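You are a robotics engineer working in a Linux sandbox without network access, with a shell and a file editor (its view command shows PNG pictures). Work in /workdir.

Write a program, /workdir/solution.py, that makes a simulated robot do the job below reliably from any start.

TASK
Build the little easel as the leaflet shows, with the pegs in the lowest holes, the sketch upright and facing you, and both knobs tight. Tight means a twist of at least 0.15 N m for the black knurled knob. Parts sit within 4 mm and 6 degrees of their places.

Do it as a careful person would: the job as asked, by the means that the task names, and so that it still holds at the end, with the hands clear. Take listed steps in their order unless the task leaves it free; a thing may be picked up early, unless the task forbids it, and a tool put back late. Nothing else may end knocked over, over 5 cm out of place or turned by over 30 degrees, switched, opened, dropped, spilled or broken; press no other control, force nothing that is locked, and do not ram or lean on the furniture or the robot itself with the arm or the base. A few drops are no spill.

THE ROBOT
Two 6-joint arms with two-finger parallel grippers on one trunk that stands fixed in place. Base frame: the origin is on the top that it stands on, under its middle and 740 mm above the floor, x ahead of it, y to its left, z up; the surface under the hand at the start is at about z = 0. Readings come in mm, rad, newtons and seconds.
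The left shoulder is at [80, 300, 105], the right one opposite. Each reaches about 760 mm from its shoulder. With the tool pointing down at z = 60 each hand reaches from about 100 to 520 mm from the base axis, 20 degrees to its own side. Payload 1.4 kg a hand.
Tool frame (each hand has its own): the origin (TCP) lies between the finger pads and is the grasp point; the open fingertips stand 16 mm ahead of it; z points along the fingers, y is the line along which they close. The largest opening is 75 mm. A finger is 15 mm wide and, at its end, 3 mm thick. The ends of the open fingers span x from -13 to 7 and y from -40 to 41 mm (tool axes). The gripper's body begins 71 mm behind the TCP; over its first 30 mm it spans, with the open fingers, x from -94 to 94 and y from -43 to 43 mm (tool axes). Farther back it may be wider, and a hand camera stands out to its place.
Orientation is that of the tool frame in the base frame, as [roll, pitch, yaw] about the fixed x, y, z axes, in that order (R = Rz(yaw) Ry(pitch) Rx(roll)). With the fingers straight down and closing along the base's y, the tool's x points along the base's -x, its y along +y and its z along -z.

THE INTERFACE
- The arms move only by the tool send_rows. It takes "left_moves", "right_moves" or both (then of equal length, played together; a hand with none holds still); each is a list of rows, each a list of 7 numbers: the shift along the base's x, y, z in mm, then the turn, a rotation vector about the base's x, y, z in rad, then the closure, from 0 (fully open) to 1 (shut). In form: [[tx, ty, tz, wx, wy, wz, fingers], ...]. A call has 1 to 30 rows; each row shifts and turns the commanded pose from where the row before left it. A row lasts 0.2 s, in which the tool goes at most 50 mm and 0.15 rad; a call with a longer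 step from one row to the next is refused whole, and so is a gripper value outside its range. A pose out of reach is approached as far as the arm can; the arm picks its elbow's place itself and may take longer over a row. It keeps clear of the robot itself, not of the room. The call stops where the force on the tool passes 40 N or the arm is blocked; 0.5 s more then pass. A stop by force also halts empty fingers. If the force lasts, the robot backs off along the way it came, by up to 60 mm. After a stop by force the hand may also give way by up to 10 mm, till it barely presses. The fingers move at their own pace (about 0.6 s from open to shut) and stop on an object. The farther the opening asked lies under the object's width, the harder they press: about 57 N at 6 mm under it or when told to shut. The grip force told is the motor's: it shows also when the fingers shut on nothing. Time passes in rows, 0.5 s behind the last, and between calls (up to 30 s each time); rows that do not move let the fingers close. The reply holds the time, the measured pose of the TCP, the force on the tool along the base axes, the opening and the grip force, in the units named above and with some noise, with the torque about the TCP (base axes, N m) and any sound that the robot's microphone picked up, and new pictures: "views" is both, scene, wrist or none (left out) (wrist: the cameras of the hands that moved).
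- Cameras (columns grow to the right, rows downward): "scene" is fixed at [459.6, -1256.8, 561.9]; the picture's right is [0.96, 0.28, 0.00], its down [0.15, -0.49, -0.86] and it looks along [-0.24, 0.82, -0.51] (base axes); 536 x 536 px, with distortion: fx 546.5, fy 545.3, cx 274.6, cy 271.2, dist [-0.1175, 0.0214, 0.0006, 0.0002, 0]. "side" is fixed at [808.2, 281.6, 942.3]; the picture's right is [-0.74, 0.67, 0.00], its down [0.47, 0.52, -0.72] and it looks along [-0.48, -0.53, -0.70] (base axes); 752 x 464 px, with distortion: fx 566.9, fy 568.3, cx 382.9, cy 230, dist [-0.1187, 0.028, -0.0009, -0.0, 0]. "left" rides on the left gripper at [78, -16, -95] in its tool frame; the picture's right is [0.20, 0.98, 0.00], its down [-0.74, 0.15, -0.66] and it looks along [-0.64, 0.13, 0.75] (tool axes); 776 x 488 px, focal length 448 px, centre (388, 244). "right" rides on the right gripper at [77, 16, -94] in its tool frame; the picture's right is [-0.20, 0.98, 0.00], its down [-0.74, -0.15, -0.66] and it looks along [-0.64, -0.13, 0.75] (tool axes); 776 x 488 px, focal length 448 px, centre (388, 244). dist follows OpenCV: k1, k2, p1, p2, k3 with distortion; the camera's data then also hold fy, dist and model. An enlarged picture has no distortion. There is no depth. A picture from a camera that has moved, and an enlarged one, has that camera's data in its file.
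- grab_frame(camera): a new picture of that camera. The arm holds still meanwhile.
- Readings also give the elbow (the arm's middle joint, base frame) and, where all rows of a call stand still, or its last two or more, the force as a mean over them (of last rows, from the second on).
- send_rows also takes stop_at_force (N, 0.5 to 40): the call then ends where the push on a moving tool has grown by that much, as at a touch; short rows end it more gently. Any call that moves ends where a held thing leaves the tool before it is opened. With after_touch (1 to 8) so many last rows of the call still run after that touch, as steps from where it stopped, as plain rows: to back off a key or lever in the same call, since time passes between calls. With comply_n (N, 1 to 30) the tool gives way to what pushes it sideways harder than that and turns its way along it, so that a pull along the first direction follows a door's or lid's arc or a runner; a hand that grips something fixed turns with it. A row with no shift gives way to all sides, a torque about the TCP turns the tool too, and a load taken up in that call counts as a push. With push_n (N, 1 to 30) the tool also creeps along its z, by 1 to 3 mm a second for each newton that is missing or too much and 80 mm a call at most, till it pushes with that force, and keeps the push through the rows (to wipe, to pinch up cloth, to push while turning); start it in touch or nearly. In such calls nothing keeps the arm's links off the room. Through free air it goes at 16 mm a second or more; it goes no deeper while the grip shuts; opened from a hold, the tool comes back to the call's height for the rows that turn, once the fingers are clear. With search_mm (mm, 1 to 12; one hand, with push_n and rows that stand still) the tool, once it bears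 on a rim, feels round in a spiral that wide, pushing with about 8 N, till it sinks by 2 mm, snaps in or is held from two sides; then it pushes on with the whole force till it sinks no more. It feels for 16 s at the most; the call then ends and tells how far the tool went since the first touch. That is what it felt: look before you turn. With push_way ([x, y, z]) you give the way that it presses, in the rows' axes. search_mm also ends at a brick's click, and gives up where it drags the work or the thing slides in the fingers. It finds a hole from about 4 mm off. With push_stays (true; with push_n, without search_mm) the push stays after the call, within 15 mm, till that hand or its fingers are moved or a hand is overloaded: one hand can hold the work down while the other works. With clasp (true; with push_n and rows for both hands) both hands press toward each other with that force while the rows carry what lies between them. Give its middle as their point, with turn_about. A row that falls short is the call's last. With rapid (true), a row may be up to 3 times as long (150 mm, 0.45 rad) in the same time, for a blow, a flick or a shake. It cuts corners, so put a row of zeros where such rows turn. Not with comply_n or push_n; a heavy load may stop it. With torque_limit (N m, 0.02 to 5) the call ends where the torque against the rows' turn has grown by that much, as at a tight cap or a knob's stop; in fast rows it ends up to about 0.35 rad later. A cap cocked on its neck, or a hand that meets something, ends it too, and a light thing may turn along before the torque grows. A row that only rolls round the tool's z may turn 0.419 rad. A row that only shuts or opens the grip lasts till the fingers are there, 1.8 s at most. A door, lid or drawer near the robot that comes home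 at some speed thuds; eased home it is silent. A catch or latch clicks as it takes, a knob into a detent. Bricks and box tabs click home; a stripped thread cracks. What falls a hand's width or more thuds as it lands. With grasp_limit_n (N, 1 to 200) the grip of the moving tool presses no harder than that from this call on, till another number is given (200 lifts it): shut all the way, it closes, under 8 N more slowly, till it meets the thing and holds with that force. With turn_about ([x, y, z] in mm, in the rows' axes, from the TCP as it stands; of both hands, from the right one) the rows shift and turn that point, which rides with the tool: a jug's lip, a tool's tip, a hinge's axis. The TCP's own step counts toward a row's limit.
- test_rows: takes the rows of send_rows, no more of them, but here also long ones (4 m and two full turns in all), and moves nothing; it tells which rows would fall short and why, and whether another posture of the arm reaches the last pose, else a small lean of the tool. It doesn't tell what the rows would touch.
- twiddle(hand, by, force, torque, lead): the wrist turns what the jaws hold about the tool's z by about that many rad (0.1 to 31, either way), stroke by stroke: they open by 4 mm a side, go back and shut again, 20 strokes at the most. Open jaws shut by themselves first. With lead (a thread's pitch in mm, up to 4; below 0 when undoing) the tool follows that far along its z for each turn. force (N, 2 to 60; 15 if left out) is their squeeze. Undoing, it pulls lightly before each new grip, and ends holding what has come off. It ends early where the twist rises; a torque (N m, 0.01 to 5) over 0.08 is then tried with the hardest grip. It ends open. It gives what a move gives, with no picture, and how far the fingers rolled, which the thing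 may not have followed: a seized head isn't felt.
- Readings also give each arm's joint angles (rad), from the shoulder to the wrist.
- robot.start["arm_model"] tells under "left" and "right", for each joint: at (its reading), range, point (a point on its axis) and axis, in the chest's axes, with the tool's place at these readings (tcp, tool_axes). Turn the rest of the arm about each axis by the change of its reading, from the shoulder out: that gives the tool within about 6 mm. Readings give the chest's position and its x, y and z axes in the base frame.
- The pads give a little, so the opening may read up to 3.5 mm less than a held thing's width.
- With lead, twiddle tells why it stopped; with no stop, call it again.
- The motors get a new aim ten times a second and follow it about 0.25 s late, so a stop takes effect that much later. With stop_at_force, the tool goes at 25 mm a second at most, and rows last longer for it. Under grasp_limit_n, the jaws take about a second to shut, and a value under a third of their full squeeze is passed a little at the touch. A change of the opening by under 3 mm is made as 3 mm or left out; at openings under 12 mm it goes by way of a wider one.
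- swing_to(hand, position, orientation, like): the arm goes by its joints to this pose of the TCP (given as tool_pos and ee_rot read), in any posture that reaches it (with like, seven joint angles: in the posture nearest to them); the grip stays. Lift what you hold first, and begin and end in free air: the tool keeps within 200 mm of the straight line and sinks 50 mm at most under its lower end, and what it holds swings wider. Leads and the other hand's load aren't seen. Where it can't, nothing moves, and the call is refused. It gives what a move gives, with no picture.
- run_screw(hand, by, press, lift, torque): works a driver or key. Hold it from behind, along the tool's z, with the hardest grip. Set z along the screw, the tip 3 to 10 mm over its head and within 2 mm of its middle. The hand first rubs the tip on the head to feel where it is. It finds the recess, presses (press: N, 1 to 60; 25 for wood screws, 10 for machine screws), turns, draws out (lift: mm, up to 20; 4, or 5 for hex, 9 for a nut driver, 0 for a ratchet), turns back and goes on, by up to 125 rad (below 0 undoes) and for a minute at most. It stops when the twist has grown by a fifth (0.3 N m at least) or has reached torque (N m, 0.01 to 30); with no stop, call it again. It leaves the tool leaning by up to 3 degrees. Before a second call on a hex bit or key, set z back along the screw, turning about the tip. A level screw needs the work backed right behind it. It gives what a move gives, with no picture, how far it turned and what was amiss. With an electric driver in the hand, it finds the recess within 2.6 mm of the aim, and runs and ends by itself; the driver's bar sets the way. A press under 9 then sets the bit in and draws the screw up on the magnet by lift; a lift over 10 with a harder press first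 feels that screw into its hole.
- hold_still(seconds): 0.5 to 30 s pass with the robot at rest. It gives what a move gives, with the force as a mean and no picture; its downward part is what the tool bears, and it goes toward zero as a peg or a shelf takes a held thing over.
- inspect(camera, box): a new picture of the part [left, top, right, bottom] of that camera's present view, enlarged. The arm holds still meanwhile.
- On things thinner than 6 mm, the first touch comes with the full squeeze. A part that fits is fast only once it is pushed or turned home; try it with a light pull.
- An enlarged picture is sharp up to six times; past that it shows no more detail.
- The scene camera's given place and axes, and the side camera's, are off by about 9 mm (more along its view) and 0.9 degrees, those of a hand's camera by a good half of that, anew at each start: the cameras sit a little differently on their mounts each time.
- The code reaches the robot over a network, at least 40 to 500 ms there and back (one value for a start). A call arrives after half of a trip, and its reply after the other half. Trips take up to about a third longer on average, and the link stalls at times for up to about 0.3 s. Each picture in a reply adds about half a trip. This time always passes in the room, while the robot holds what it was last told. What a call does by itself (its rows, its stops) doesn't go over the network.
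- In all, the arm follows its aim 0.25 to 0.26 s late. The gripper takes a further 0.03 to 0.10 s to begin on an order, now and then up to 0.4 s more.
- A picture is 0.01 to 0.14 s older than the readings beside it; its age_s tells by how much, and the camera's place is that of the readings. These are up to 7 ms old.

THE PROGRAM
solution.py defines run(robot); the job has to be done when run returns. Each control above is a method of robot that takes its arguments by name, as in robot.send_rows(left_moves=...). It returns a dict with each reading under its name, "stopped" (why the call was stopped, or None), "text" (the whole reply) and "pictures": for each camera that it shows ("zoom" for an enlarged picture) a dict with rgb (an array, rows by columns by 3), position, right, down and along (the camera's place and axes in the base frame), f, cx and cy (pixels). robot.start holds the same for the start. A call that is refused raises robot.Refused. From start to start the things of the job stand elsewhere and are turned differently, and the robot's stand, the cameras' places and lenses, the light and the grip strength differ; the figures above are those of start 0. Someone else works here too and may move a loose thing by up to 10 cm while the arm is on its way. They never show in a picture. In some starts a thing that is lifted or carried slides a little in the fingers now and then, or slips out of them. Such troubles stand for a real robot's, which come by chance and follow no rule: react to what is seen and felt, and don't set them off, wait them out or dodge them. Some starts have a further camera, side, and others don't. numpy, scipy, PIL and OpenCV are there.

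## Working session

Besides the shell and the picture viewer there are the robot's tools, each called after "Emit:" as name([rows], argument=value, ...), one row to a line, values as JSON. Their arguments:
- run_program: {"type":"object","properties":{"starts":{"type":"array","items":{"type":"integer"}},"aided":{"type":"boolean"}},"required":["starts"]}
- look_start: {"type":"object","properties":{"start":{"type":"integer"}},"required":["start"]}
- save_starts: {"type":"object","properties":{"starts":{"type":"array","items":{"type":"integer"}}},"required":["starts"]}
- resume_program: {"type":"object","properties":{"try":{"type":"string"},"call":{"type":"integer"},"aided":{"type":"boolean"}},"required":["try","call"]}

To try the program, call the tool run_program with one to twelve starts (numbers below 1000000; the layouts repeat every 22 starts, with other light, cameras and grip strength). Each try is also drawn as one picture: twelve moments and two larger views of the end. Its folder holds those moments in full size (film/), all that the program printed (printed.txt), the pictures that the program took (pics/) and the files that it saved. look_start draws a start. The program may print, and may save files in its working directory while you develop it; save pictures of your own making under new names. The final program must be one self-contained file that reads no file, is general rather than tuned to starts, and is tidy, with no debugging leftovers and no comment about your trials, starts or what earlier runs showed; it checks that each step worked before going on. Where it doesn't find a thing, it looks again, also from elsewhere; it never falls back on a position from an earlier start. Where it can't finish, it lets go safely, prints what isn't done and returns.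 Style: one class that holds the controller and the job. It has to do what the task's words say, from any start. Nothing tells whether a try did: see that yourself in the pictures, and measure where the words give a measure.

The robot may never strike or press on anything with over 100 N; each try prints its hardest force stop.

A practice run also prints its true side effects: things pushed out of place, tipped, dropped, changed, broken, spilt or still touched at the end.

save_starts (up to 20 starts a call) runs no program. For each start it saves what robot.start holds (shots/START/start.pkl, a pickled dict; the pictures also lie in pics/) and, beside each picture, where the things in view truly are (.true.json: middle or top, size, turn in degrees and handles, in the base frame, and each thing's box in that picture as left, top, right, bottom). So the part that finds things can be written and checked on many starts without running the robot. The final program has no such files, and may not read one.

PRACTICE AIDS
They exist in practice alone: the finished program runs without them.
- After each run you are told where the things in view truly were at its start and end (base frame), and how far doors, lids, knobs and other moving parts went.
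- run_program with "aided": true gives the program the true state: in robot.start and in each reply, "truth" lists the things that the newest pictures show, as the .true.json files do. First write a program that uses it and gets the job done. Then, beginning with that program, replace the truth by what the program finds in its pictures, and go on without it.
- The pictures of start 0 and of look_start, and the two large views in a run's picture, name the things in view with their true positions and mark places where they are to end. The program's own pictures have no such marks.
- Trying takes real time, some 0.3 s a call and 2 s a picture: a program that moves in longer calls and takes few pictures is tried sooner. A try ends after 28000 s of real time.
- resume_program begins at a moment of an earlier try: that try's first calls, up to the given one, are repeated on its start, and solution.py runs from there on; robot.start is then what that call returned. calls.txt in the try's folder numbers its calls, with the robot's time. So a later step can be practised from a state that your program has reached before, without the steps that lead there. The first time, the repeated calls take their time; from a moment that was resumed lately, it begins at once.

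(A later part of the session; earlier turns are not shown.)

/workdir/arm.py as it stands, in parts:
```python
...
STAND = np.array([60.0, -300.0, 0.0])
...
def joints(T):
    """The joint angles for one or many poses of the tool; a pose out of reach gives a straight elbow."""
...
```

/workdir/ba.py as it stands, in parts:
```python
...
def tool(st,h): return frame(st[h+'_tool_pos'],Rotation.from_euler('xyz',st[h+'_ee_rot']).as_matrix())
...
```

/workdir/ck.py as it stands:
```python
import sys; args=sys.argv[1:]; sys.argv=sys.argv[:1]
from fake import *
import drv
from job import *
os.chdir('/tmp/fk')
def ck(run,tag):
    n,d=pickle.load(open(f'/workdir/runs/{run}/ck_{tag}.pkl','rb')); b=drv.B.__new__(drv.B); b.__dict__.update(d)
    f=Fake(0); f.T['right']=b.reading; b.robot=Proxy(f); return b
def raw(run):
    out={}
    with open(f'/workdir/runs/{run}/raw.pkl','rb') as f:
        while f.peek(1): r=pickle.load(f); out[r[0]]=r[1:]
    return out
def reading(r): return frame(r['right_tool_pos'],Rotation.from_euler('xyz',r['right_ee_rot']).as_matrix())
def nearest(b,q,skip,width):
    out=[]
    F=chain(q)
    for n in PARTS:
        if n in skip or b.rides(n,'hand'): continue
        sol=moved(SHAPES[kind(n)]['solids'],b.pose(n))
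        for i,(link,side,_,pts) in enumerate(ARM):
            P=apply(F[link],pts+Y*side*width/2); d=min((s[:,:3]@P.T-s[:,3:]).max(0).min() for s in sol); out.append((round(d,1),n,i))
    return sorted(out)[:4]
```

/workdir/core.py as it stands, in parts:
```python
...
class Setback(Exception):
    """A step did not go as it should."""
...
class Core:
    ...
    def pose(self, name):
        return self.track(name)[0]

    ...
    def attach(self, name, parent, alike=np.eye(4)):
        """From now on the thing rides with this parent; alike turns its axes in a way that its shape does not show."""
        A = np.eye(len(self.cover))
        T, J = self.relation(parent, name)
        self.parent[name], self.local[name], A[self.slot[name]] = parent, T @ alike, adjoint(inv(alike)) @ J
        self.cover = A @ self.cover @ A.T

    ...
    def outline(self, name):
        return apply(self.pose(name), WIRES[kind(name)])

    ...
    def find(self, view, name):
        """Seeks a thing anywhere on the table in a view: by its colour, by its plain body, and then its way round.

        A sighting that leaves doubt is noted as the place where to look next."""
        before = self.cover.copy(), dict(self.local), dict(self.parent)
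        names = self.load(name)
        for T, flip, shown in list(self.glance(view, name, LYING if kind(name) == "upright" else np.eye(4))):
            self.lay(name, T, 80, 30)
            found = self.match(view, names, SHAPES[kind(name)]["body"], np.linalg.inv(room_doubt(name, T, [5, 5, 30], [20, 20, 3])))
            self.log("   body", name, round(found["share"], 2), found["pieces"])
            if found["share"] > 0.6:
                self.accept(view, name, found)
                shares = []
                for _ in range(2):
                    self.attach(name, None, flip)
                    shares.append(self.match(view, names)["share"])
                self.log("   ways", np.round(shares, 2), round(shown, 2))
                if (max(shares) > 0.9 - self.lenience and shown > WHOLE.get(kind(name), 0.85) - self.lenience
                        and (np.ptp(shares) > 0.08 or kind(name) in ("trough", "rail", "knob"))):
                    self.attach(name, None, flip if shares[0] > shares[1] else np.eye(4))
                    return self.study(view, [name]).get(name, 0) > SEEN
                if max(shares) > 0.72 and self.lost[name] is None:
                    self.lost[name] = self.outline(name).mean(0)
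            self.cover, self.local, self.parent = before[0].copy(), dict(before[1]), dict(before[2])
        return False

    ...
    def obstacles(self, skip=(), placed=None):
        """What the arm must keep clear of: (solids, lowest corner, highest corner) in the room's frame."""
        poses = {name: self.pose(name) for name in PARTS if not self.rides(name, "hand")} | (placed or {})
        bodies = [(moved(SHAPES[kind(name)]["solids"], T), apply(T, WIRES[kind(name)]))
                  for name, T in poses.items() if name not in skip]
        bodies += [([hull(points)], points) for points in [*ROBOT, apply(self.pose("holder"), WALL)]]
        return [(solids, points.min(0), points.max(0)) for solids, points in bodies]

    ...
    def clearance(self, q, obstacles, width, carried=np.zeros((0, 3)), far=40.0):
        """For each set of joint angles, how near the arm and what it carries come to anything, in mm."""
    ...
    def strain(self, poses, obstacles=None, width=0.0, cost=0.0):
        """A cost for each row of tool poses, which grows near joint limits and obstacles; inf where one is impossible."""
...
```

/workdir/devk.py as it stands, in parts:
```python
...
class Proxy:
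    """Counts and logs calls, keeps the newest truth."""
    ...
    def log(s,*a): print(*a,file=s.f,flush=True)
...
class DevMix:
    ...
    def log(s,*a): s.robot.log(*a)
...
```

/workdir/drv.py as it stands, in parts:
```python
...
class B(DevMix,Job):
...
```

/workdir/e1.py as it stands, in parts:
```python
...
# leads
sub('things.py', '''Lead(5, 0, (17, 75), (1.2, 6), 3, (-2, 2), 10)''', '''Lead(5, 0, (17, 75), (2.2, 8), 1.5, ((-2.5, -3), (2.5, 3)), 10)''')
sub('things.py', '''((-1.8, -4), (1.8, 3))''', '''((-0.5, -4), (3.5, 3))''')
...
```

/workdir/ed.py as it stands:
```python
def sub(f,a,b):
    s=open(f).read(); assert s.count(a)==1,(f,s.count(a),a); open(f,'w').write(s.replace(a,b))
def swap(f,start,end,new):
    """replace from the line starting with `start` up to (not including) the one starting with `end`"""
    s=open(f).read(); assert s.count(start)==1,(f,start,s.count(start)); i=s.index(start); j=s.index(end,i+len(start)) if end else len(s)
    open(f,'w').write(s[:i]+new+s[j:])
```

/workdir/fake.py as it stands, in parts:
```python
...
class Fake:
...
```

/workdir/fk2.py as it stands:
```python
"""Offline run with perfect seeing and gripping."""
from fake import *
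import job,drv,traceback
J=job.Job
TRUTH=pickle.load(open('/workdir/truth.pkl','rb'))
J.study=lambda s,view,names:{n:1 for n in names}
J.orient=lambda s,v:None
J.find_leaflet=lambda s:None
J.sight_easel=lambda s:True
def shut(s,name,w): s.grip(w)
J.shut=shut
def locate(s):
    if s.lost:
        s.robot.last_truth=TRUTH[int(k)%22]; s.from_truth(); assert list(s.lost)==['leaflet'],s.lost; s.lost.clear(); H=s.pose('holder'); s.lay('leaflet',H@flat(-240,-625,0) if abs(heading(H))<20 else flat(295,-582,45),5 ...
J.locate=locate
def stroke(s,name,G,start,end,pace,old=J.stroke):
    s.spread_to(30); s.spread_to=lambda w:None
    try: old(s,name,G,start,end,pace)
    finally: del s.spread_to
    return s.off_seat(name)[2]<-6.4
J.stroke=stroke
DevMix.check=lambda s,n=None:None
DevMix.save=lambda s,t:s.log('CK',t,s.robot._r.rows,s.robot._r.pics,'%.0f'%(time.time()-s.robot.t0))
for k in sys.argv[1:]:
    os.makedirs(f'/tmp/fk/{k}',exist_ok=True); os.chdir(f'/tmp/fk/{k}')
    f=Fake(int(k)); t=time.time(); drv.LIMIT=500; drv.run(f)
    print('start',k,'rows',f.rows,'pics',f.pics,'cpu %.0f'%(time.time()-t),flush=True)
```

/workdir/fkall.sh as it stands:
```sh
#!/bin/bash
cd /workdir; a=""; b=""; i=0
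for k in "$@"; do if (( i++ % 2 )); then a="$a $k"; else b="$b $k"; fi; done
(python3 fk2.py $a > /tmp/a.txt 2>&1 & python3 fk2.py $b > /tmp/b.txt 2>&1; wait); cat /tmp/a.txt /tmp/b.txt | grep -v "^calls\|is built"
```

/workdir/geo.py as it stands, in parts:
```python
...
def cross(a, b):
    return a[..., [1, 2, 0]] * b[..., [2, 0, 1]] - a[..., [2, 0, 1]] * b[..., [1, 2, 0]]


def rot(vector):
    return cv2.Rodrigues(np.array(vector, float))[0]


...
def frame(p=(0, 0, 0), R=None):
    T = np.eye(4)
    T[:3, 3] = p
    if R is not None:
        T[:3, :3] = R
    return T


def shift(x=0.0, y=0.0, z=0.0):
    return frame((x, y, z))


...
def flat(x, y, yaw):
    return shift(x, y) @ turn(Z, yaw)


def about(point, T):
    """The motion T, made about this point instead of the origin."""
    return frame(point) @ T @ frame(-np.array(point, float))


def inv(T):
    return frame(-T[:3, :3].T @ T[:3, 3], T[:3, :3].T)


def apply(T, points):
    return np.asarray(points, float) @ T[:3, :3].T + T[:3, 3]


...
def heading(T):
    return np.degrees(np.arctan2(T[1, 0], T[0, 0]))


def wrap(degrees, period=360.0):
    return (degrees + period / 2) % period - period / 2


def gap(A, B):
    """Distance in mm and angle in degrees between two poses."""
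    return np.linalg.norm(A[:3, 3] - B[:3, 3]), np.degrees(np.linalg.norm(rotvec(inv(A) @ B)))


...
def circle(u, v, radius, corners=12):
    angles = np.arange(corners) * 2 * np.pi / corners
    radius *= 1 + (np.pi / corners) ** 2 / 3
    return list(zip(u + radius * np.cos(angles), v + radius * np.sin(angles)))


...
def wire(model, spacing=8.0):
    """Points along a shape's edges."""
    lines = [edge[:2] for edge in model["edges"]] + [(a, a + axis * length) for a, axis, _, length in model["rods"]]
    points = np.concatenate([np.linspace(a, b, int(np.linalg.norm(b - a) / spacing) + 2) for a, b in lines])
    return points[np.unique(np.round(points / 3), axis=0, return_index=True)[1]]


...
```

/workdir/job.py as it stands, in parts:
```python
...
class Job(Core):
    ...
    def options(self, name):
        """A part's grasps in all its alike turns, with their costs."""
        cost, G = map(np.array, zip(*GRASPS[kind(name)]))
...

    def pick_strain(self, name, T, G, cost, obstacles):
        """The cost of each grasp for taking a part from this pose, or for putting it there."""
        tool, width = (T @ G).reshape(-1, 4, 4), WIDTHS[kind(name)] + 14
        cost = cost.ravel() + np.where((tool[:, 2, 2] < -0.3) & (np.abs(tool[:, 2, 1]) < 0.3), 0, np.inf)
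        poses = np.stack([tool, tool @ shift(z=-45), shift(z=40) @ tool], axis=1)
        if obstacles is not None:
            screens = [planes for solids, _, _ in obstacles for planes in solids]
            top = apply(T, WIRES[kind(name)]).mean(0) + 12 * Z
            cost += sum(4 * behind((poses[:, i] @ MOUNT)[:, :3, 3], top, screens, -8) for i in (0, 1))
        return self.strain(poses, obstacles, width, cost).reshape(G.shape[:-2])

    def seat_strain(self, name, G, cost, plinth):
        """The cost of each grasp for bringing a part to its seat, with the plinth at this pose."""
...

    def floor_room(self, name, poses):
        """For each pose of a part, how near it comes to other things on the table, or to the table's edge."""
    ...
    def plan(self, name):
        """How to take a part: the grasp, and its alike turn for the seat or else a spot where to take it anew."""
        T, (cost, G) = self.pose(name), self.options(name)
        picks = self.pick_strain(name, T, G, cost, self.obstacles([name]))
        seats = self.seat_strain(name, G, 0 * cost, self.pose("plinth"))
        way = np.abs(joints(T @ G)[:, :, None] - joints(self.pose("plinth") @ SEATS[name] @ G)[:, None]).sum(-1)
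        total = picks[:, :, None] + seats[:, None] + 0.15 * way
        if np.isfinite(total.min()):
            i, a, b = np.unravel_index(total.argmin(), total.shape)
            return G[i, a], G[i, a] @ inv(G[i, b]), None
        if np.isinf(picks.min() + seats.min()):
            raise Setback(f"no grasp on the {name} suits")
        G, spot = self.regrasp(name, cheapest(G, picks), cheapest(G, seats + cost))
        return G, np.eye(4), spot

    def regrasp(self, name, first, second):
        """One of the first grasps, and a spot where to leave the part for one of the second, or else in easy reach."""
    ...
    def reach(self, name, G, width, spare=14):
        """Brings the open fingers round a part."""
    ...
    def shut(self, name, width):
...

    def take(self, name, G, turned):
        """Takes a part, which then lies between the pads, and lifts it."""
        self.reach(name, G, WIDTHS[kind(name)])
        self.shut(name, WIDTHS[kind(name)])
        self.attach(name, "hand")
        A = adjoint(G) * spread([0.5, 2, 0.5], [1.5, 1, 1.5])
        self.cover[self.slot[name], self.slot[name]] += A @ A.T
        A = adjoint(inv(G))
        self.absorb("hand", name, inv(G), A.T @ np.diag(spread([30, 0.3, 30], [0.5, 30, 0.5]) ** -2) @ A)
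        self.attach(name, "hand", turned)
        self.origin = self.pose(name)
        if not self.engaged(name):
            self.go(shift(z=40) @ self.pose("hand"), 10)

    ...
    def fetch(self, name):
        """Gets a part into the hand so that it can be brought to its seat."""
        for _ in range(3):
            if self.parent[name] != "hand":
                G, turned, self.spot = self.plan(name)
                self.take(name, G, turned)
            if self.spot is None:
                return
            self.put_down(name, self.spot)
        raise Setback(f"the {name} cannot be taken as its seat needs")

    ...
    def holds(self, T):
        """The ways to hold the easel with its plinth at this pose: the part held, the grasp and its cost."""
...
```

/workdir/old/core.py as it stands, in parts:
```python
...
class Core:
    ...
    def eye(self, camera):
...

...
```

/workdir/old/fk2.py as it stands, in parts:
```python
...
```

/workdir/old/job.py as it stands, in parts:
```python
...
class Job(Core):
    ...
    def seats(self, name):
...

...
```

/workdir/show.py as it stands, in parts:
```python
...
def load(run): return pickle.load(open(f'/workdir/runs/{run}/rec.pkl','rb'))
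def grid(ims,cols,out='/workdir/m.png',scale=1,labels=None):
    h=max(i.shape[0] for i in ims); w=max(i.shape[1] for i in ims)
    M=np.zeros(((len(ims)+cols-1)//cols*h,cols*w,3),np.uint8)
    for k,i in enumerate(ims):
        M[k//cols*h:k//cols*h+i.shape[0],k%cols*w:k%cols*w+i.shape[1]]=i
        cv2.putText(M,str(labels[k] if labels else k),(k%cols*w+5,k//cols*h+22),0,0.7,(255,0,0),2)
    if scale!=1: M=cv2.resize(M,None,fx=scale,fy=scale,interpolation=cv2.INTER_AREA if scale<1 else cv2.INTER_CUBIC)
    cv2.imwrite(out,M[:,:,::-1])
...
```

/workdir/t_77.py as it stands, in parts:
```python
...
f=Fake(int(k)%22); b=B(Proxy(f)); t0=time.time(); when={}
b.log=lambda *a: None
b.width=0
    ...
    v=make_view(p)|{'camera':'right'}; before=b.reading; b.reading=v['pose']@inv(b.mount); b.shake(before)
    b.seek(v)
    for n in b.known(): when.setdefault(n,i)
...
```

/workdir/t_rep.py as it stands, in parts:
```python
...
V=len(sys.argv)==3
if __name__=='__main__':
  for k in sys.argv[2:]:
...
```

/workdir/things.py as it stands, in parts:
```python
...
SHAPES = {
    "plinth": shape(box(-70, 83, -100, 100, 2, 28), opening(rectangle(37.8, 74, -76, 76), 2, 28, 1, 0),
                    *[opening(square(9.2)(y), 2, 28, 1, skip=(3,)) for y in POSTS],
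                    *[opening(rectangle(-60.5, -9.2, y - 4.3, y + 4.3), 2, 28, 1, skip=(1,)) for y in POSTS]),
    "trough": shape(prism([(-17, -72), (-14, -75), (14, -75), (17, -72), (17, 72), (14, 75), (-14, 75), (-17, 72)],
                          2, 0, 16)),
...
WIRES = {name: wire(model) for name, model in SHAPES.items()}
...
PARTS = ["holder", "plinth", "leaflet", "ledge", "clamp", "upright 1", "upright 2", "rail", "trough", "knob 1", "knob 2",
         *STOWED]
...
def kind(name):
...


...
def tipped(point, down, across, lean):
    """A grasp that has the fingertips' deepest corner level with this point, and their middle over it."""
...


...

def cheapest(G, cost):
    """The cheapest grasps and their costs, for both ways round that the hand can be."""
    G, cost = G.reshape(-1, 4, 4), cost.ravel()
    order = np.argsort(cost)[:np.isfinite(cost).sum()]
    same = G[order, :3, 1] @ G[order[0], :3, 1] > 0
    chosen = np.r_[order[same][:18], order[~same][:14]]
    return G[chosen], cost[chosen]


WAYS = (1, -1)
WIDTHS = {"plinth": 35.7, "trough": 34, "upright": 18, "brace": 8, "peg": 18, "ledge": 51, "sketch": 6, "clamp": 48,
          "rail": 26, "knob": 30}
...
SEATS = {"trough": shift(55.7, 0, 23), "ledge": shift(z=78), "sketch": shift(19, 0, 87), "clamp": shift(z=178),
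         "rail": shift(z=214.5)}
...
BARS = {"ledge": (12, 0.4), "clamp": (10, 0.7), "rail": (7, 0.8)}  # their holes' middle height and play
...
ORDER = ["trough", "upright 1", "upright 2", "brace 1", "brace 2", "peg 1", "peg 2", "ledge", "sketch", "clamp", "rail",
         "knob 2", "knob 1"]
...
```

View /workdir/runs/030_start4/pics/000_side.png

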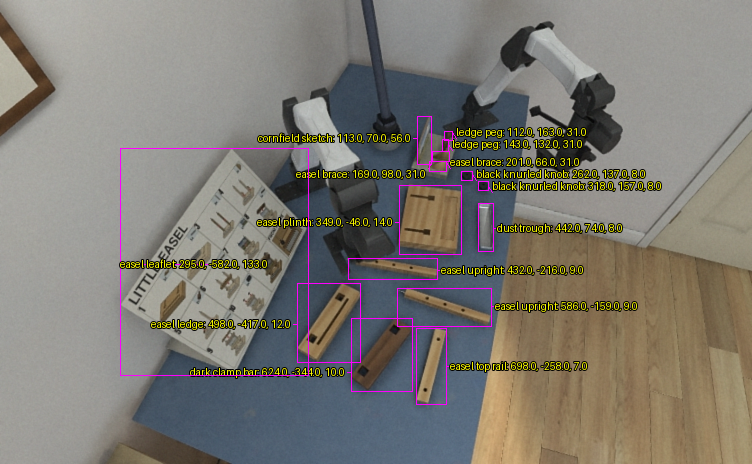

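View /workdir/runs/030_start4/pics/000_scene.png

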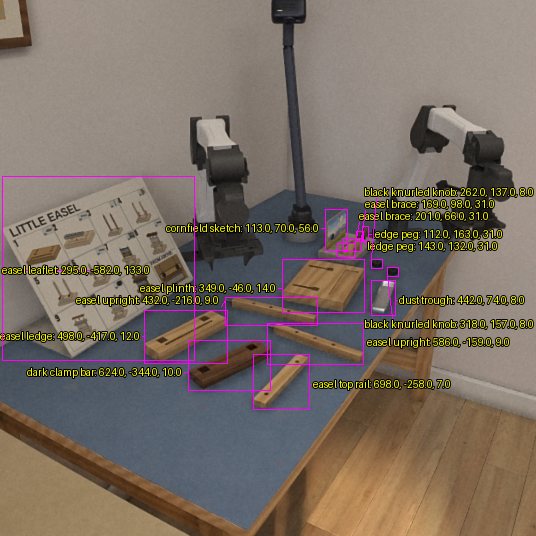

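```bash
cd /workdir && export OMP_NUM_THREADS=1 && for k in 68 81; do echo == $k; grep -v "see \|glance" runs/029_start$k/log.txt | awk '/FOUND/{exit} {print}' | grep -A1 "body ledge\|body upright 2\|grab_frame {'camera': 'right'}" | grep -v "^--\|^#.* r \|orient" | cut -c1-100 | tr '\n' ';' | sed "s/grab_frame {'camera': 'right'}/PIC/g; s/  */ /g"; echo; done; sed -i 's/^b.log=lambda \*a: None/b.log=(lambda *a: print(*a) if len(a)>1 and (a[1]==os.environ.get("NAME") or a[0].strip()=="ways") else None) if os.environ.get("NAME") else (lambda *a:None)/; s/    b.seek(v)/    if os.environ.get("NAME"): print("PIC",fn[-13:])\n    b.seek(v)/; s/i>=45/i>=int(os.environ.get("N",45))/' t_77.py;  (N=12 NAME=ledge python3 t_77.py 029 68 | tail -32 | tr '\n' ';' >/tmp/a.txt ) & (N=14 NAME="upright 2" python3 t_77.py 029 81 | tail -42 | tr '\n' ';' > /tmp/b.txt); wait; cat /tmp/a.txt; echo; cat /tmp/b.txt
```

```text
== 68
#2 PIC; body holder 0.94 54;#5 PIC; leaflet side [ -3.03 -652.15] 1.08 1.0;#7 PIC;#9 PIC; body upright 1 1.0 50; body upright 2 0.7 54; ways [0.45 0.8 ] 1.0; body upright 2 0.55 56; body upright 2 0.55 53; body rail 0.64 45;#11 PIC; body upright 2 1.0 39; ways [0.57 1. ] 1.0;#13 PIC; body ledge 0.4 40; body ledge 0.87 53; ways [0.58 0.93] 0.96;
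== 81
#2 PIC; body holder 0.98 57;#5 PIC; leaflet scene [ 151.09 -660.84] 0.95 0.49;#7 PIC;#9 PIC; body clamp 0.39 18; body upright 2 0.83 48; ways [0.53 0.93] 0.86; body upright 2 0.95 56; ways [0.59 0.83] 1.0; body upright 2 0.76 59; ways [0.52 0.61] 1.0;#11 PIC; body upright 2 1.0 40; ways [0.57 0.86] 1.0; body upright 2 0.74 42; ways [0.51 0.61] 1.0; body upright 2 0.3 54; body rail 0.71 48;#13 PIC; wider leaflet 1 93.9; body ledge 0.91 44; ways [0.56 0.95] 1.0; body upright 2 1.0 43; ways [0.63 0.88] 1.0; body upright 2 0.83 42; ways [0.54 0.67] 1.0; body upright 2 0.57 51; body rail 0.9 48;#15 PIC; body upright 2 0.99 85; ways [0.77 0.95] 0.97; body upright 2 0.81 89; ways [0.92 0.93] 0.95; body upright 2 0.79 87; ways [0.59 0.72] 0.97;#17 PIC; body upright 2 0.8 83; ways [0.54 0.68] 0.97; body upright 2 0.8 64; ways [0.78 0.87] 0.76; body upright 2 1.0 68; ways [0.74 0.99] 0.84;#19 PIC; body upright 2 0.95 57; ways [0.93 0.64] 0.87; body upright 2 0.75 59; ways [0.53 0.59] 0.93; body upright 2 0.96 53; ways [0.9 0.99] 0.75;#21 PIC; body upright 2 0.95 87; ways [0.96 0.72] 0.87; body upright 2 0.75 87; ways [0.57 0.72] 0.92; body upright 2 0.97 79; ways [0.96 0.7 ] 0.71;#23 PIC; body upright 2 0.96 51; ways [0.89 0.89] 0.83; body upright 2 0.83 48; ways [0.89 0.77] 0.87; body upright 2 0.72 75; ways [0.92 0.67] 0.83;#25 PIC; body upright 2 0.98 63; ways [0.99 1. ] 0.75; body upright 2 0.76 79; ways [0.97 0.7 ] 0.9; body upright 2 1.0 66; ways [0.8 1. ] 0.76;#27 PIC; body upright 2 0.82 82; ways [0.65 0.72] 0.95; body upright 2 0.96 71; ways [0.97 0.7 ] 0.82; body upright 2 1.0 54; ways [1. 0.93] 0.64;#29 PIC;#31 PIC; body upright 1 1.0 79; body upright 2 1.0 79; ways [0.78 1. ] 0.71; body upright 2 0.85 66; ways [0.7 0.64] 0.74; body upright 2 0.96 70; ways [0.74 0.82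] 0.57;#33 PIC;#35 PIC; body upright 2 0.69 36; ways [0.44 0.57] 0.75;#37 PIC;#39 PIC; body upright 2 0.75 52; ways [0.49 0.82] 1.0; body upright 2 0.55 55;#41 PIC; body upright 2 1.0 41; ways [0.63 1. ] 0.53;#43 PIC; body upright 2 1.0 34; ways [0.58 0.91] 0.56; body upright 2 0.66 53; ways [0.49 0.45] 0.76; body upright 2 0.72 46; ways [0.59 0.93] 0.67;#45 PIC; body upright 2 0.72 50; ways [0.54 0.49] 0.75; body upright 2 1.0 35; ways [0.58 0.86] 0.59; body upright 2 0.73 48; ways [0.59 0.6 ] 0.75;#47 PIC;#49 PIC;#51 PIC; body upright 2 1.0 52; ways [0.69 0.99] 1.0;
PIC 003_right.png;
PIC 003_right.png;Traceback (most recent call last):
  File "/workdir/t_77.py", line 11, in <module>
    b.seek(v)
    ~~~~~~^^^
  File "/workdir/job.py", line 22, in seek
    if self.study(view, [name]).get(name, 0) > 0.85 or name not in STOWED and self.find(view, name):
                                                                              ~~~~~~~~~^^^^^^^^^^^^
  File "/workdir/core.py", line 310, in find
    self.log("   ways", np.round(shares, 2), round(shown, 2))
    ~~~~~~~~^^^^^^^^^^^^^^^^^^^^^^^^^^^^^^^^^^^^^^^^^^^^^^^^^
  File "/workdir/t_77.py", line 4, in <lambda>
    b.log=(lambda *a: print(*a) if len(a)>1 and (a[1]==os.environ.get("NAME") or a[0].strip()=="ways") else None) if os.environ.get("NAME") else (lambda *a:None)
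                                                 ^^^^^^^^^^^^^^^^^^^^^^^^^^^^
ValueError: The truth value of an array with more than one element is ambiguous. Use a.any() or a.all()
Traceback (most recent call last):
  File "/workdir/t_77.py", line 11, in <module>
    b.seek(v)
    ~~~~~~^^^
  File "/workdir/job.py", line 22, in seek
    if self.study(view, [name]).get(name, 0) > 0.85 or name not in STOWED and self.find(view, name):
                                                                              ~~~~~~~~~^^^^^^^^^^^^
  File "/workdir/core.py", line 310, in find
    self.log("   ways", np.round(shares, 2), round(shown, 2))
    ~~~~~~~~^^^^^^^^^^^^^^^^^^^^^^^^^^^^^^^^^^^^^^^^^^^^^^^^^
  File "/workdir/t_77.py", line 4, in <lambda>
    b.log=(lambda *a: print(*a) if len(a)>1 and (a[1]==os.environ.get("NAME") or a[0].strip()=="ways") else None) if os.environ.get("NAME") else (lambda *a:None)
                                                 ^^^^^^^^^^^^^^^^^^^^^^^^^^^^
ValueError: The truth value of an array with more than one element is ambiguous. Use a.any() or a.all()
```

```bash
cd /workdir && export OMP_NUM_THREADS=1 && cat > e2.py <<'EOF'
from ed import sub, swap
sub('core.py', '''                if (max(shares) > 0.9 - self.lenience and shown''', '''                if (max(shares) > (0.84 if found["share"] > 0.97 else 0.9) - self.lenience and shown''')
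sub('things.py', '''def cheapest(G, cost):''', '''def far_grasps(name, T):
    """Grasps for a long part that lies far off at this pose, near an end or with the hand rolled to one side.

    Each is a cost, the tool's pose on the part, and how the part rolls as the pads close on it."""
    points = wire(SHAPES[kind(name)]["body"])
    middle, along, down = (points.min(0) + points.max(0)) / 2, np.eye(3)[np.ptp(points, axis=0).argmax()], np.round(-T[2, :3])
    return [(abs(at) / 25 + abs(lean) / 40 + abs(roll) / 6, tipped(middle + at * along, down, way * cross(down, along), lean),
             about(middle, frame(R=rot(np.radians(roll) * along))))
            for at in (-50, -25, 0, 25, 50) for way in WAYS for lean in (0, -15, -25, -35, -45) for roll in (-22, -11, 0, 11, 22)]


def cheapest(G, cost):''')
sub('job.py', '''(np.abs(tool[:, 2, 1]) < 0.3)''', '''(np.abs(tool[:, 2, 1]) < 0.4)''')
sub('job.py', '''        if np.isinf(picks.min() + seats.min()):
            raise Setback(f"no grasp on the {name} suits")
        G, spot = self.regrasp(name, cheapest(G, picks), cheapest(G, seats + cost))
        return G, np.eye(4), spot
''', '''        first, roll = G, np.eye(4)
        if np.isinf(picks.min()) and kind(name) in ("trough", "upright", *BARS):
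            far, first, rolls = map(np.array, zip(*far_grasps(name, T)))
            picks = self.pick_strain(name, T, rolls @ first, far, self.obstacles([name]))
            first, picks, roll = first[picks.argmin()], picks.min(keepdims=True), rolls[picks.argmin()]
        if np.isinf(picks.min() + seats.min()):
            raise Setback(f"no grasp on the {name} suits")
        G, spot = self.regrasp(name, cheapest(first, picks), cheapest(G, seats + cost))
        return G, roll, np.eye(4), spot
''')
sub('job.py', '''            return G[i, a], G[i, a] @ inv(G[i, b]), None''', '''            return G[i, a], np.eye(4), G[i, a] @ inv(G[i, b]), None''')
sub('job.py', '''        """How to take a part: the grasp, and its alike turn for the seat or else a spot where to take it anew."""''',
'''        """How to take a part: the grasp, its roll, and its alike turn for the seat or else a spot where to take it anew."""''')
sub('job.py', '''    def take(self, name, G, turned):
        """Takes a part, which then lies between the pads, and lifts it."""
        self.reach(name, G, WIDTHS[kind(name)])
        self.shut(name, WIDTHS[kind(name)])
''', '''    def take(self, name, G, roll, turned):
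        """Takes a part, which then lies flat between the pads, and lifts it."""
        self.reach(name, roll @ G, WIDTHS[kind(name)], 14 + gap(roll, np.eye(4))[1] / 5)
        self.shut(name, WIDTHS[kind(name)])
        self.origin = self.pose(name) @ turned
        self.local[name] = self.local[name] @ roll
''')
sub('job.py', '''        self.attach(name, "hand", turned)
        self.origin = self.pose(name)
''', '''        self.attach(name, "hand", turned)
''')
sub('job.py', '''                G, turned, self.spot = self.plan(name)
                self.take(name, G, turned)
''', '''                *hold, self.spot = self.plan(name)
                self.take(name, *hold)
''')
EOF
python3 e2.py && ./fkall.sh 4 15; grep -h "regrasp\|SAY\|slide" /tmp/fk/4/log.txt
```

```text
start 15 rows 4080 pics 278 cpu 73
#187 setback: there is no room to turn the easel secure secure make_room work_pose
#201 setback: there is no room to turn the easel secure secure make_room work_pose
#213 setback: there is no room to turn the easel secure secure make_room work_pose
#226 setback: there is no room to turn the easel secure secure make_room work_pose
#238 setback: there is no room to turn the easel secure secure make_room work_pose
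#252 setback: there is no room to turn the easel secure secure make_room work_pose
start 4 rows 1146 pics 125 cpu 181
regrasp trough 15.8 [ 547.32 -351.22] 19
slide plinth 21 [320.46 -81.45 -26.  ] [-31.76  82.2   37.57]
regrasp brace 1 9.1 [ 440.42 -176.39] 63
regrasp brace 2 9.3 [ 468.95 -167.12] 63
SAY setback: there is no room to turn the easel ['secure', 'secure', 'make_room', 'work_pose']
SAY setback: there is no room to turn the easel ['secure', 'secure', 'make_room', 'work_pose']
SAY setback: there is no room to turn the easel ['secure', 'secure', 'make_room', 'work_pose']
SAY setback: there is no room to turn the easel ['secure', 'secure', 'make_room', 'work_pose']
SAY setback: there is no room to turn the easel ['secure', 'secure', 'make_room', 'work_pose']
SAY setback: there is no room to turn the easel ['secure', 'secure', 'make_room', 'work_pose']
```

```bash
cd /workdir && export OMP_NUM_THREADS=1 && cat > t_4.py <<'EOF'
import sys,os
src=open('fk2.py').read().replace("DevMix.save=lambda s,t:s.log('CK',t,s.robot._r.rows,s.robot._r.pics,'%.0f'%(time.time()-s.robot.t0))","")
exec(src)
EOF
STOP="brace 2" python3 t_4.py 4; ls /tmp/fk/4; cat > t_top.py <<'EOF'
from ck import *
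def load(p):
    n,d=pickle.load(open(p,'rb')); b=drv.B.__new__(drv.B); b.__dict__.update(d); f=Fake(0); f.T['right']=b.reading; b.robot=Proxy(f); return b
def top(b,extra=()):
    im=np.full((800,800,3),255,np.uint8); px=lambda P:np.c_[(300-P[:,1])*.7,(900-P[:,0])*.7].astype(np.int32)
    for n in PARTS:
        cv2.polylines(im,[cv2.convexHull(px(b.outline(n)))],True,(0,0,0)); cv2.putText(im,n[:4],tuple(map(int,px(b.outline(n)).mean(0))),0,.4,(0,0,200))
    H=b.pose('holder'); cv2.polylines(im,[px(apply(H,np.array([[320,-1500,0],[320,900,0],[-425,900,0],[-425,-1500,0]])))],True,(200,0,0))
    for r in (5,280,390,465): cv2.circle(im,tuple(map(int,px(STAND[None])[0])),int(r*.7),(0,180,0))
    for T,c in extra: cv2.polylines(im,[cv2.convexHull(px(apply(T,WIRES['plinth'])))],True,c)
    cv2.imwrite('/workdir/m.png',im)
if __name__=='__main__':
    b=load('/tmp/fk/4/ck_brace2.pkl'); now=b.pose('plinth'); front=-108; names=ORDER[5:]
    goals=np.array([(*(flat(*STAND[:2],pan)@shift(reach))[:2,3],pan+front+more,reach,pan) for reach in range(280,391,15) for pan in range(-32,60,4) for more in (-6,0,6)])
    poses=np.array([flat(*g[:3]) for g in goals]); room=b.floor_room('plinth',poses); o=np.argsort(-room)[:8]
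    for i in o: print(goals[i],room[i],min(c for _,_,c in b.holds(poses[i])),[round(b.seat_strain(n,b.options(n)[1],b.options(n)[0],poses[i]).min(),1) for n in names])
    print(STAND); top(b,[(poses[o[0]],(255,0,255))])
EOF
python3 t_top.py
```

```text
calls 185 t 0 real 20
start 4 rows 867 pics 83 cpu 20
ck_brace1.pkl
ck_brace2.pkl
ck_cal.pkl
ck_survey.pkl
ck_trough.pkl
ck_upright1.pkl
ck_upright2.pkl
log.txt
raw.pkl
[ 348.34 -119.83  -70.    340.     32.  ] 105.91996771490523 inf [np.float64(1.4), np.float64(1.4), np.float64(inf), np.float64(1.0), np.float64(1.3), np.float64(1.3), np.float64(0.4), np.float64(0.6)]
[ 310.17 -143.67  -76.    295.     32.  ] 104.8739922531739 3.6992768091443833 [np.float64(1.4), np.float64(1.4), np.float64(inf), np.float64(1.0), np.float64(1.7), np.float64(1.4), np.float64(0.4), np.float64(inf)]
[ 333.71 -154.46  -80.    310.     28.  ] 103.94632094884076 3.6474893714815084 [np.float64(1.4), np.float64(1.4), np.float64(inf), np.float64(1.0), np.float64(1.3), np.float64(1.3), np.float64(0.4), np.float64(2.2)]
[ 386.69 -126.3   -74.    370.     28.  ] 103.8060936346005 4.007628628038685 [np.float64(1.4), np.float64(1.4), np.float64(inf), np.float64(1.1), np.float64(1.3), np.float64(1.3), np.float64(0.4), np.float64(0.4)]
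[ 361.06 -111.88  -70.    355.     32.  ] 102.80129235263882 5.092302930288797 [np.float64(1.4), np.float64(1.4), np.float64(inf), np.float64(1.1), np.float64(1.3), np.float64(1.3), np.float64(0.4), np.float64(0.4)]
[ 298.66 -126.6   -66.    295.     36.  ] 100.81117456553744 inf [np.float64(1.4), np.float64(1.4), np.float64(inf), np.float64(1.0), np.float64(1.7), np.float64(1.3), np.float64(0.4), np.float64(inf)]
[ 373.45 -133.34  -74.    355.     28.  ] 100.68741827233413 5.092302930288797 [np.float64(1.4), np.float64(1.4), np.float64(inf), np.float64(1.1), np.float64(1.3), np.float64(1.3), np.float64(0.4), np.float64(0.4)]
[ 322.89 -135.73  -76.    310.     32.  ] 100.23873733754965 3.647489371481507 [np.float64(1.4), np.float64(1.4), np.float64(inf), np.float64(1.0), np.float64(1.3), np.float64(1.3), np.float64(0.4), np.float64(2.1)]
[  60. -300.    0.]
```

View /workdir/m.png

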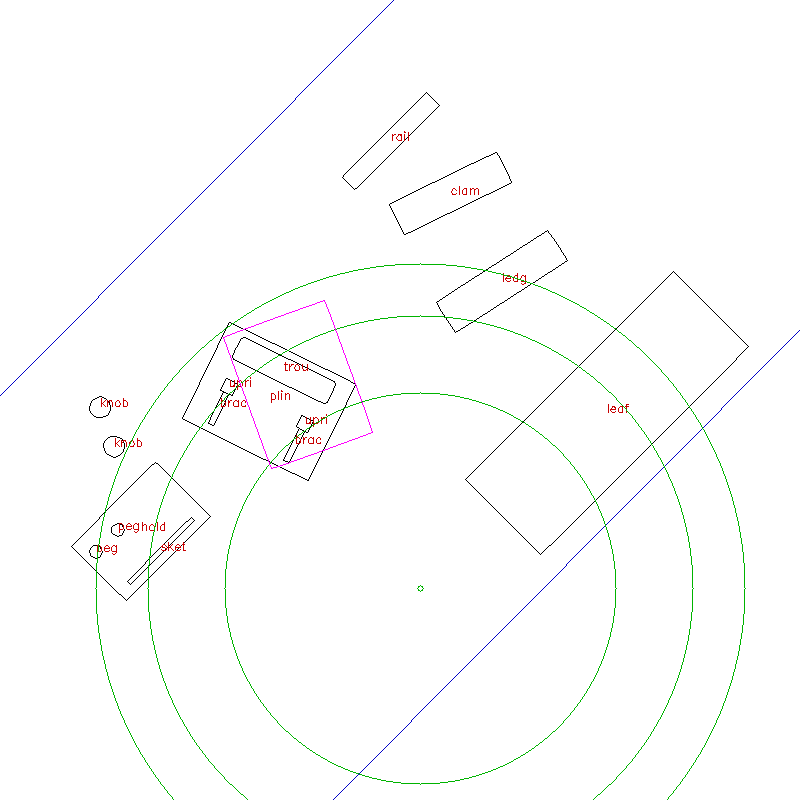

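```bash
cd /workdir && export OMP_NUM_THREADS=1 && cat > t_l4.py <<'EOF'
from t_top import *
b=load('/tmp/fk/4/ck_brace2.pkl'); c,G=b.options('ledge')
for pan in (8,16,24,32,40,48):
  for reach in (280,340,390):
    out=[]
    for front in (-130,-120,-108,-96,-86):
        P=flat(*STAND[:2],pan)@flat(reach,0,front); out.append((round(float(b.seat_strain('ledge',G,c,P).min()),1),int(b.floor_room('plinth',P[None])[0])))
    print(pan,reach,out)
P=flat(*STAND[:2],30)@flat(340,0,-108); seat=P@SEATS['ledge']; tool=G.reshape(-1,4,4)
poses=np.stack([seat @ tool, seat @ shift(z=136+24+14) @ tool, seat @ tool @ shift(z=-30)], axis=1)
s=b.strain(poses); b.local['plinth']=P
for i in np.argsort(s)[:4]:
    print(s[i],tool[i][:3,3]); 
    for T in poses[i]: print('  ',np.degrees(joints(T)),T[:3,3],nearest(b,joints(T),['ledge'],59),b.clearance(joints(T),b.obstacles(['ledge']),59))
EOF
python3 t_l4.py; cat arm.py | sed -n 1,110p
```

```text
8 280 [(inf, 22), (inf, 15), (inf, 1), (inf, 2), (inf, 7)]
8 340 [(2.2, -10), (inf, -7), (inf, -10), (inf, -9), (inf, 0)]
8 390 [(1.4, -10), (1.3, -10), (inf, -10), (inf, -4), (inf, -2)]
16 280 [(inf, 39), (inf, 23), (inf, 25), (inf, 37), (inf, 42)]
16 340 [(2.2, 9), (inf, 11), (inf, 31), (inf, 46), (inf, 45)]
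16 390 [(1.4, 23), (1.3, 36), (inf, 33), (inf, 22), (inf, 37)]
24 280 [(inf, 50), (inf, 51), (inf, 69), (inf, 56), (inf, 64)]
24 340 [(2.2, 45), (inf, 67), (inf, 81), (inf, 83), (inf, 105)]
24 390 [(1.4, 77), (1.3, 62), (inf, 59), (inf, 81), (inf, 70)]
32 280 [(inf, 61), (inf, 85), (inf, 93), (inf, 72), (inf, 80)]
32 340 [(2.2, 67), (inf, 70), (inf, 90), (inf, 116), (inf, 135)]
32 390 [(1.4, 77), (1.3, 79), (inf, 85), (inf, 113), (inf, 130)]
40 280 [(inf, 49), (inf, 67), (inf, 82), (inf, 81), (inf, 73)]
40 340 [(2.3, 35), (inf, 41), (inf, 64), (inf, 85), (inf, 88)]
40 390 [(1.4, 40), (1.4, 44), (inf, 55), (inf, 80), (inf, 91)]
48 280 [(inf, 32), (inf, 43), (inf, 51), (inf, 54), (inf, 40)]
48 340 [(2.8, 4), (inf, 13), (inf, 33), (inf, 48), (inf, 44)]
48 390 [(1.4, 4), (1.3, 9), (inf, 21), (inf, 41), (inf, 23)]
0.0 [  9.5 -10.   20.8]
   [ 32.65  -8.26 121.97  33.05  11.67  17.15] [ 346.65 -141.37   98.8 ] [(np.float64(-7.9), 'upright 1', 3), (np.float64(-7.2), 'upright 1', 1), (np.float64(-6.3), 'upright 1', 2), (np.float64(12.0), 'upright 1', 9)] [-7.92]
   [32.65 -1.51 74.85 73.43 11.67 17.15] [ 346.65 -141.37  272.8 ] [(np.float64(41.9), 'upright 1', 7), (np.float64(41.9), 'upright 1', 9), (np.float64(46.5), 'upright 1', 8), (np.float64(49.7), 'upright 2', 7)] [40.]
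   [ 34.01 -12.47 119.73  39.75  12.41  18.32] [ 329.81 -144.95  123.38] [(np.float64(-5.1), 'upright 1', 2), (np.float64(6.3), 'upright 1', 1), (np.float64(7.1), 'upright 1', 3), (np.float64(11.2), 'upright 1', 9)] [-5.11]
0.0 [  9.5  -12.02  19.64]
   [ 35.07 -15.75 132.78  20.36  16.09  16.76] [ 344.67 -141.79   97.64] [(np.float64(-7.3), 'upright 1', 2), (np.float64(4.8), 'upright 1', 4), (np.float64(6.0), 'upright 1', 1), (np.float64(6.7), 'upright 1', 3)] [-7.27]
   [ 35.07 -11.46  88.99  59.85  16.09  16.76] [ 344.67 -141.79  271.64] [(np.float64(39.4), 'upright 1', 7), (np.float64(39.4), 'upright 1', 9), (np.float64(47.1), 'upright 1', 8), (np.float64(49.8), 'upright 1', 10)] [39.41]
   [ 37.19 -21.26 131.44  27.68  17.52  18.4 ] [ 323.92 -146.2   118.85] [(np.float64(-1.1), 'upright 1', 2), (np.float64(4.1), 'upright 1', 3), (np.float64(11.0), 'upright 1', 7), (np.float64(11.0), 'upright 1', 9)] [-5.35]
0.0 [  9.5  -11.05  20.28]
   [ 33.82 -12.13 127.4   26.82  13.82  17.05] [ 345.61 -141.59   98.28] [(np.float64(-5.1), 'upright 1', 2), (np.float64(-2.2), 'upright 1', 1), (np.float64(-1.5), 'upright 1', 3), (np.float64(7.2), 'upright 1', 4)] [-5.11]
   [33.82 -6.62 82.09 66.61 13.82 17.05] [ 345.61 -141.59  272.28] [(np.float64(40.6), 'upright 1', 7), (np.float64(40.6), 'upright 1', 9), (np.float64(46.8), 'upright 1', 8), (np.float64(49.8), 'upright 2', 7)] [40.]
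   [ 35.54 -16.98 125.62  33.79  14.87  18.45] [ 326.75 -145.6   121.26] [(np.float64(-5.1), 'upright 1', 2), (np.float64(8.7), 'upright 1', 3), (np.float64(11.0), 'upright 1', 7), (np.float64(11.0), 'upright 1', 9)] [-5.11]
0.0 [ 9.5  -2.02 19.64]
   [ 34.18 -13.58 131.23  19.55  15.49  16.08] [ 354.45 -139.71   97.64] [(np.float64(-6.3), 'upright 1', 2), (np.float64(-4.0), 'upright 1', 1), (np.float64(-3.3), 'upright 1', 3), (np.float64(6.4), 'upright 1', 4)] [-6.29]
   [34.18 -9.64 87.6  59.24 15.49 16.08] [ 354.45 -139.71  271.64] [(np.float64(43.8), 'upright 1', 9), (np.float64(44.9), 'upright 2', 7), (np.float64(44.9), 'upright 2', 8), (np.float64(46.9), 'upright 1', 7)] [40.]
   [ 36.15 -19.11 130.12  26.62  16.82  17.59] [ 333.7  -144.12  118.85] [(np.float64(-5.1), 'upright 1', 2), (np.float64(7.9), 'upright 1', 3), (np.float64(11.5), 'upright 1', 9), (np.float64(16.5), 'upright 1', 7)] [-5.11]
from geo import *

# ---------------------------------------------------------------- the right arm, which does the whole job

STAND = np.array([60.0, -300.0, 0.0])
LINKS = np.array([[0, 0, 0], [20, 0, 105], [0, 0, 264], [-60, 0, 245], [0, 0, 73.9], [0, 0, 0]])
AXES = [2, 1, 1, 1, 0, 2]
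REACH = np.array([44, 0, 167.0])
LIMITS = np.array([[-2.0, -1.536, 0.45, -1.536, -1.536, -2.059], [2.0, 2.059, 3.054, 1.536, 1.536, 2.059]])
FLEX = np.radians([0, 0.04, 0.06, 0.55, 0.4, 0.4])
PLAY = np.radians([0.25, 0.22, 0.25, 0.3, 0.3, 0.35])
GIVE = 1 / np.array([350, 350, 350, 35, 35, 35])
MOUNT = twist([77.8, 16.1, -95.3, -0.5154, -0.6321, 1.6896])


def spin(axis, angles):
    """Turns about x, y or z (0, 1, 2) by an array of angles in rad."""
    T = np.tile(np.eye(4), np.shape(angles) + (1, 1))
    i, j = (axis + 1) % 3, (axis + 2) % 3
    T[..., i, i] = T[..., j, j] = np.cos(angles)
    T[..., j, i] = np.sin(angles)
    T[..., i, j] = -np.sin(angles)
    return T


def chain(q):
    """The frames of the six links and of the tool, for one or many sets of joint angles."""
    T, frames = frame(STAND), []
    for i, (link, axis) in enumerate(zip(LINKS, AXES)):
        T = T @ frame(link) @ spin(axis, q[..., i])
        frames.append(T)
    return np.stack(frames + [T @ frame(REACH)], axis=-3)


def joints(T):
    """The joint angles for one or many poses of the tool; a pose out of reach gives a straight elbow."""
    wrist = T[..., :3, 3] - T[..., :3, :3] @ REACH - STAND
    pan = np.arctan2(wrist[..., 1], wrist[..., 0])
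    R = spin(2, -pan) @ T
    pitch = np.arctan2(R[..., 0, 2], R[..., 2, 2]) % (2 * np.pi)
    out = np.hypot(wrist[..., 0], wrist[..., 1]) - LINKS[1, 0] - LINKS[4, 2] * np.sin(pitch)
    up = wrist[..., 2] - LINKS[1, 2] - LINKS[4, 2] * np.cos(pitch)
    upper, fore = np.linalg.norm(LINKS[2:4], axis=1)
    bend = np.arccos(np.clip((out ** 2 + up ** 2 - upper ** 2 - fore ** 2) / (2 * upper * fore), -1, 1))
    shoulder = np.arctan2(out, up) - np.arctan2(fore * np.sin(bend), upper + fore * np.cos(bend))
    elbow = bend - np.arctan2(LINKS[3, 0], LINKS[3, 2])
    return np.stack([pan, shoulder, elbow, pitch - shoulder - elbow, -np.arcsin(np.clip(R[..., 1, 2], -1, 1)),
                     np.arctan2(R[..., 1, 0], R[..., 1, 1])], axis=-1)


def burden(q):
    """The torque in N m that the arm's own weight puts on each joint, roughly."""
    F = chain(q)
    at = F[:, :3, 3]
    masses = [((at[1] + at[2]) / 2, 1.2, 2), ((at[2] + at[3]) / 2, 0.9, 3), ((at[3] + at[4]) / 2, 0.45, 4),
              (apply(F[5], [0, 0, 36]), 0.35, 5), (apply(F[6], [-38, 0, -85]), 0.7, 6)]
    axes = F[np.arange(6), :3, AXES]
    return sum(np.where(np.arange(6) < count, (cross(place - at[:6], -Z) * axes).sum(1), 0) * kg * 0.00981
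               for place, kg, count in masses)


def pressing(T, point, way, depth):
    """The aim that makes the soft arm, with its tool at T, push a point of the room straight along a way."""
    q = joints(T)
    F = chain(q)[:6]
    lever = cross(F[np.arange(6), :3, AXES], point - F[:, :3, 3]) @ way
    return chain(q + depth * GIVE * lever / (GIVE @ lever ** 2))[6]


def self_room(F, width, carried):
    """For sets of frames, how far the hand and its load are from too near the arm's own stand and upper link."""
    fingers = [[x, side * (y + width / 2), z, radius] for side in (1, -1)
               for x, y, z, radius in ((-10, 8, -59, 62), (-77, 6, -59, 62), (-2, 2, 2, 49))]
    balls = np.r_[[[83, 18, -115, 55], [-40, 0, -156, 70]], fingers, np.insert(carried[::5], 3, 32, axis=1)]
    at = balls[:, :3] @ F[:, 6, :3, :3].transpose(0, 2, 1) + F[:, 6, None, :3, 3]
    along = (at - F[:, 1, None, :3, 3]) @ F[:, 1, :3, :3]
    stand = np.linalg.norm((np.abs(at - STAND) - [8, 77, 46]).clip(0), axis=2)
    upper = np.linalg.norm(along - along.clip(0, [0, 0, 264]), axis=2) - 15
    return (np.minimum(stand, upper) - balls[:, 3]).min(1)


def arm_pieces():
    """Convex pieces of the arm: the link that carries each, the way it goes as the fingers open, planes, points."""
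    tip = np.r_[corners(-7, 4.5, 0, 3.3, 16, 16), corners(-31, 5, 0, 8, -11, -11)]
    root = np.r_[corners(-31, 5, 0, 8, -11, -11), corners(-62, 5, 1, 22, -45, -45), corners(-93, 5, 3, 22, -55, -71)]
    camera = apply(MOUNT, corners(-12, 12, -12, 12, -27, -1))
    stalk = np.r_[corners(-12, -12, -7, 7, -116, -101), apply(MOUNT, corners(-7, 7, -7, 7, -21, -7))]
    pieces = [(6, 0, camera, 10), (6, 0, stalk, 11), (6, 0, corners(-94, 10, -43, 43, -101, -71), 14),
              (6, 0, corners(-77, -11, -33, 33, -200, -101), 22), (3, 0, corners(-76, 34, -36, 36, -36, 106), 24),
              (2, 0, corners(-85, -5, -32, 32, 0, 235), 30), (1, 0, corners(-38, 38, -42, 42, 0, 305), 38)]
    pieces += [(6, side, part * [1, side, 1], pitch) for part, pitch in ((tip, 6), (root, 11)) for side in (1, -1)]
    return [(link, side, hull(part), skin(np.unique(part, axis=0), pitch)) for link, side, part, pitch in pieces]


def finger_outline(width):
    """The outline of the two fingers as the hand's camera sees it, in the tool's frame."""
    edges = []
    for side in (1, -1):
        points = [[4.5, 0, 16], [-6.8, 0, 16], [-52.7, 2.6, -35], [4.5, 3.3, 16], [4.7, 8, -11.3], [5, 21.9, -45]]
        tip, heel, slope, outer, kink, root = (points + Y * width / 2) * [1, side, 1]
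        edges += [(heel, slope, X, X, side * Y), (outer, kink, X, X, -side * Y), (kink, root, X, X, -side * Y),
                  (tip, outer, X, X, -Z)]
    return shape({"edges": edges})


ARM = arm_pieces()
# Joint angles at which the hand's camera overlooks the table, stretch by stretch.
SURVEY = np.radians([[20, -19, 73, 80, -20, 105], [-10, -10, 83, 80, -50, 105], [-35, -19, 73, 80, -20, 105],
                     [-50, -10, 83, 80, -40, 105], [-77, -19, 73, 80, -28, 100]])
ROBOT = [corners(-50, 50, -50, 50, 0, 900), corners(0, 500, 250, 350, 0, 450)]
```

```bash
cd /workdir && export OMP_NUM_THREADS=1 && grep -h "^slide" runs/029_start{66,68,81}/log.txt runs/026*/log.txt; cat > t_l4.py <<'EOF'
from t_top import *
b=load('/tmp/fk/4/ck_brace2.pkl'); opt={n:b.options(n) for n in ORDER[5:]}
for reach in (310,330,350,370,390,410,430):
    out=[]
    for front in (-138,-132,-126,-120,-114,-108,-102):
        P=flat(*STAND[:2],28)@flat(reach,0,front); s={n:float(b.seat_strain(n,G,c,P).min()) for n,(c,G) in opt.items()}
        bad=[n[:2]+n[-1] for n in s if np.isinf(s[n])]
        out.append('%4.1f|%3.1f'%(sum(v for v in s.values() if v<99),min(c for _,_,c in b.holds(P)))+','.join(bad).ljust(9))
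    print(reach,*out)
for run in ('029_start66','029_start68','029_start81'):
    c=ck(run,'peg2'); P=c.pose('plinth'); d=P[:3,3]-STAND; print(run,np.linalg.norm(d).round(),wrap(heading(P)-np.degrees(np.arctan2(d[1],d[0]))).round())
EOF
python3 t_l4.py
```

```text
slide plinth 21 [ 352.13 -258.94  -58.  ] [-31.76  82.2   37.57]
slide upright 1 21 [ 363.23 -235.55  -96.  ] [  0.    -8.05 110.61]
slide plinth 21 [ 436.59 -219.95  -54.  ] [-31.76 -82.2   37.57]
slide upright 1 21 [ 396.69 -252.68 -100.  ] [ 0.   -9.01 83.12]
slide plinth 21 [ 401.25 -202.15  -50.  ] [-31.76  82.2   37.57]
slide upright 1 21 [ 392.57 -229.31  -96.  ] [ 0.   -9.01 83.12]
310 10.5|2.4lee        9.5|2.4lee        8.9|2.4lee        9.2|2.4lee        8.8|2.7lee        9.1|3.6lee        9.0|inflee      
330  9.6|2.4lee        8.3|2.4lee        8.0|2.4lee        8.0|2.4lee        8.3|2.6lee        7.6|3.5lee        8.0|inflee      
350  9.4|2.4lee       10.4|2.4          10.5|2.4           7.7|2.4lee        7.6|2.4lee        7.4|3.1lee        7.3|inflee      
370  9.3|2.4lee       10.0|2.4           9.0|2.4           7.7|2.4lee        7.6|2.4lee        7.3|2.9lee        7.3|4.0lee      
390  9.5|2.4lee        9.7|2.4           9.1|2.4           9.0|2.4           7.7|2.4lee        7.4|2.7lee        7.3|3.9lee      
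410 12.3|2.4           9.5|2.4           9.2|2.4           8.8|2.4           9.0|2.4           9.8|2.7           7.4|3.9lee      
430 12.9|2.4          10.3|2.4           9.9|2.4           9.9|2.4           8.4|2.4kn2        8.7|2.6kn2        8.9|3.7kn2      
029_start66 319.0 -106.0
029_start68 345.0 -106.0
029_start81 343.0 -107.0grep: runs/026*/log.txt: No such file or directory
```

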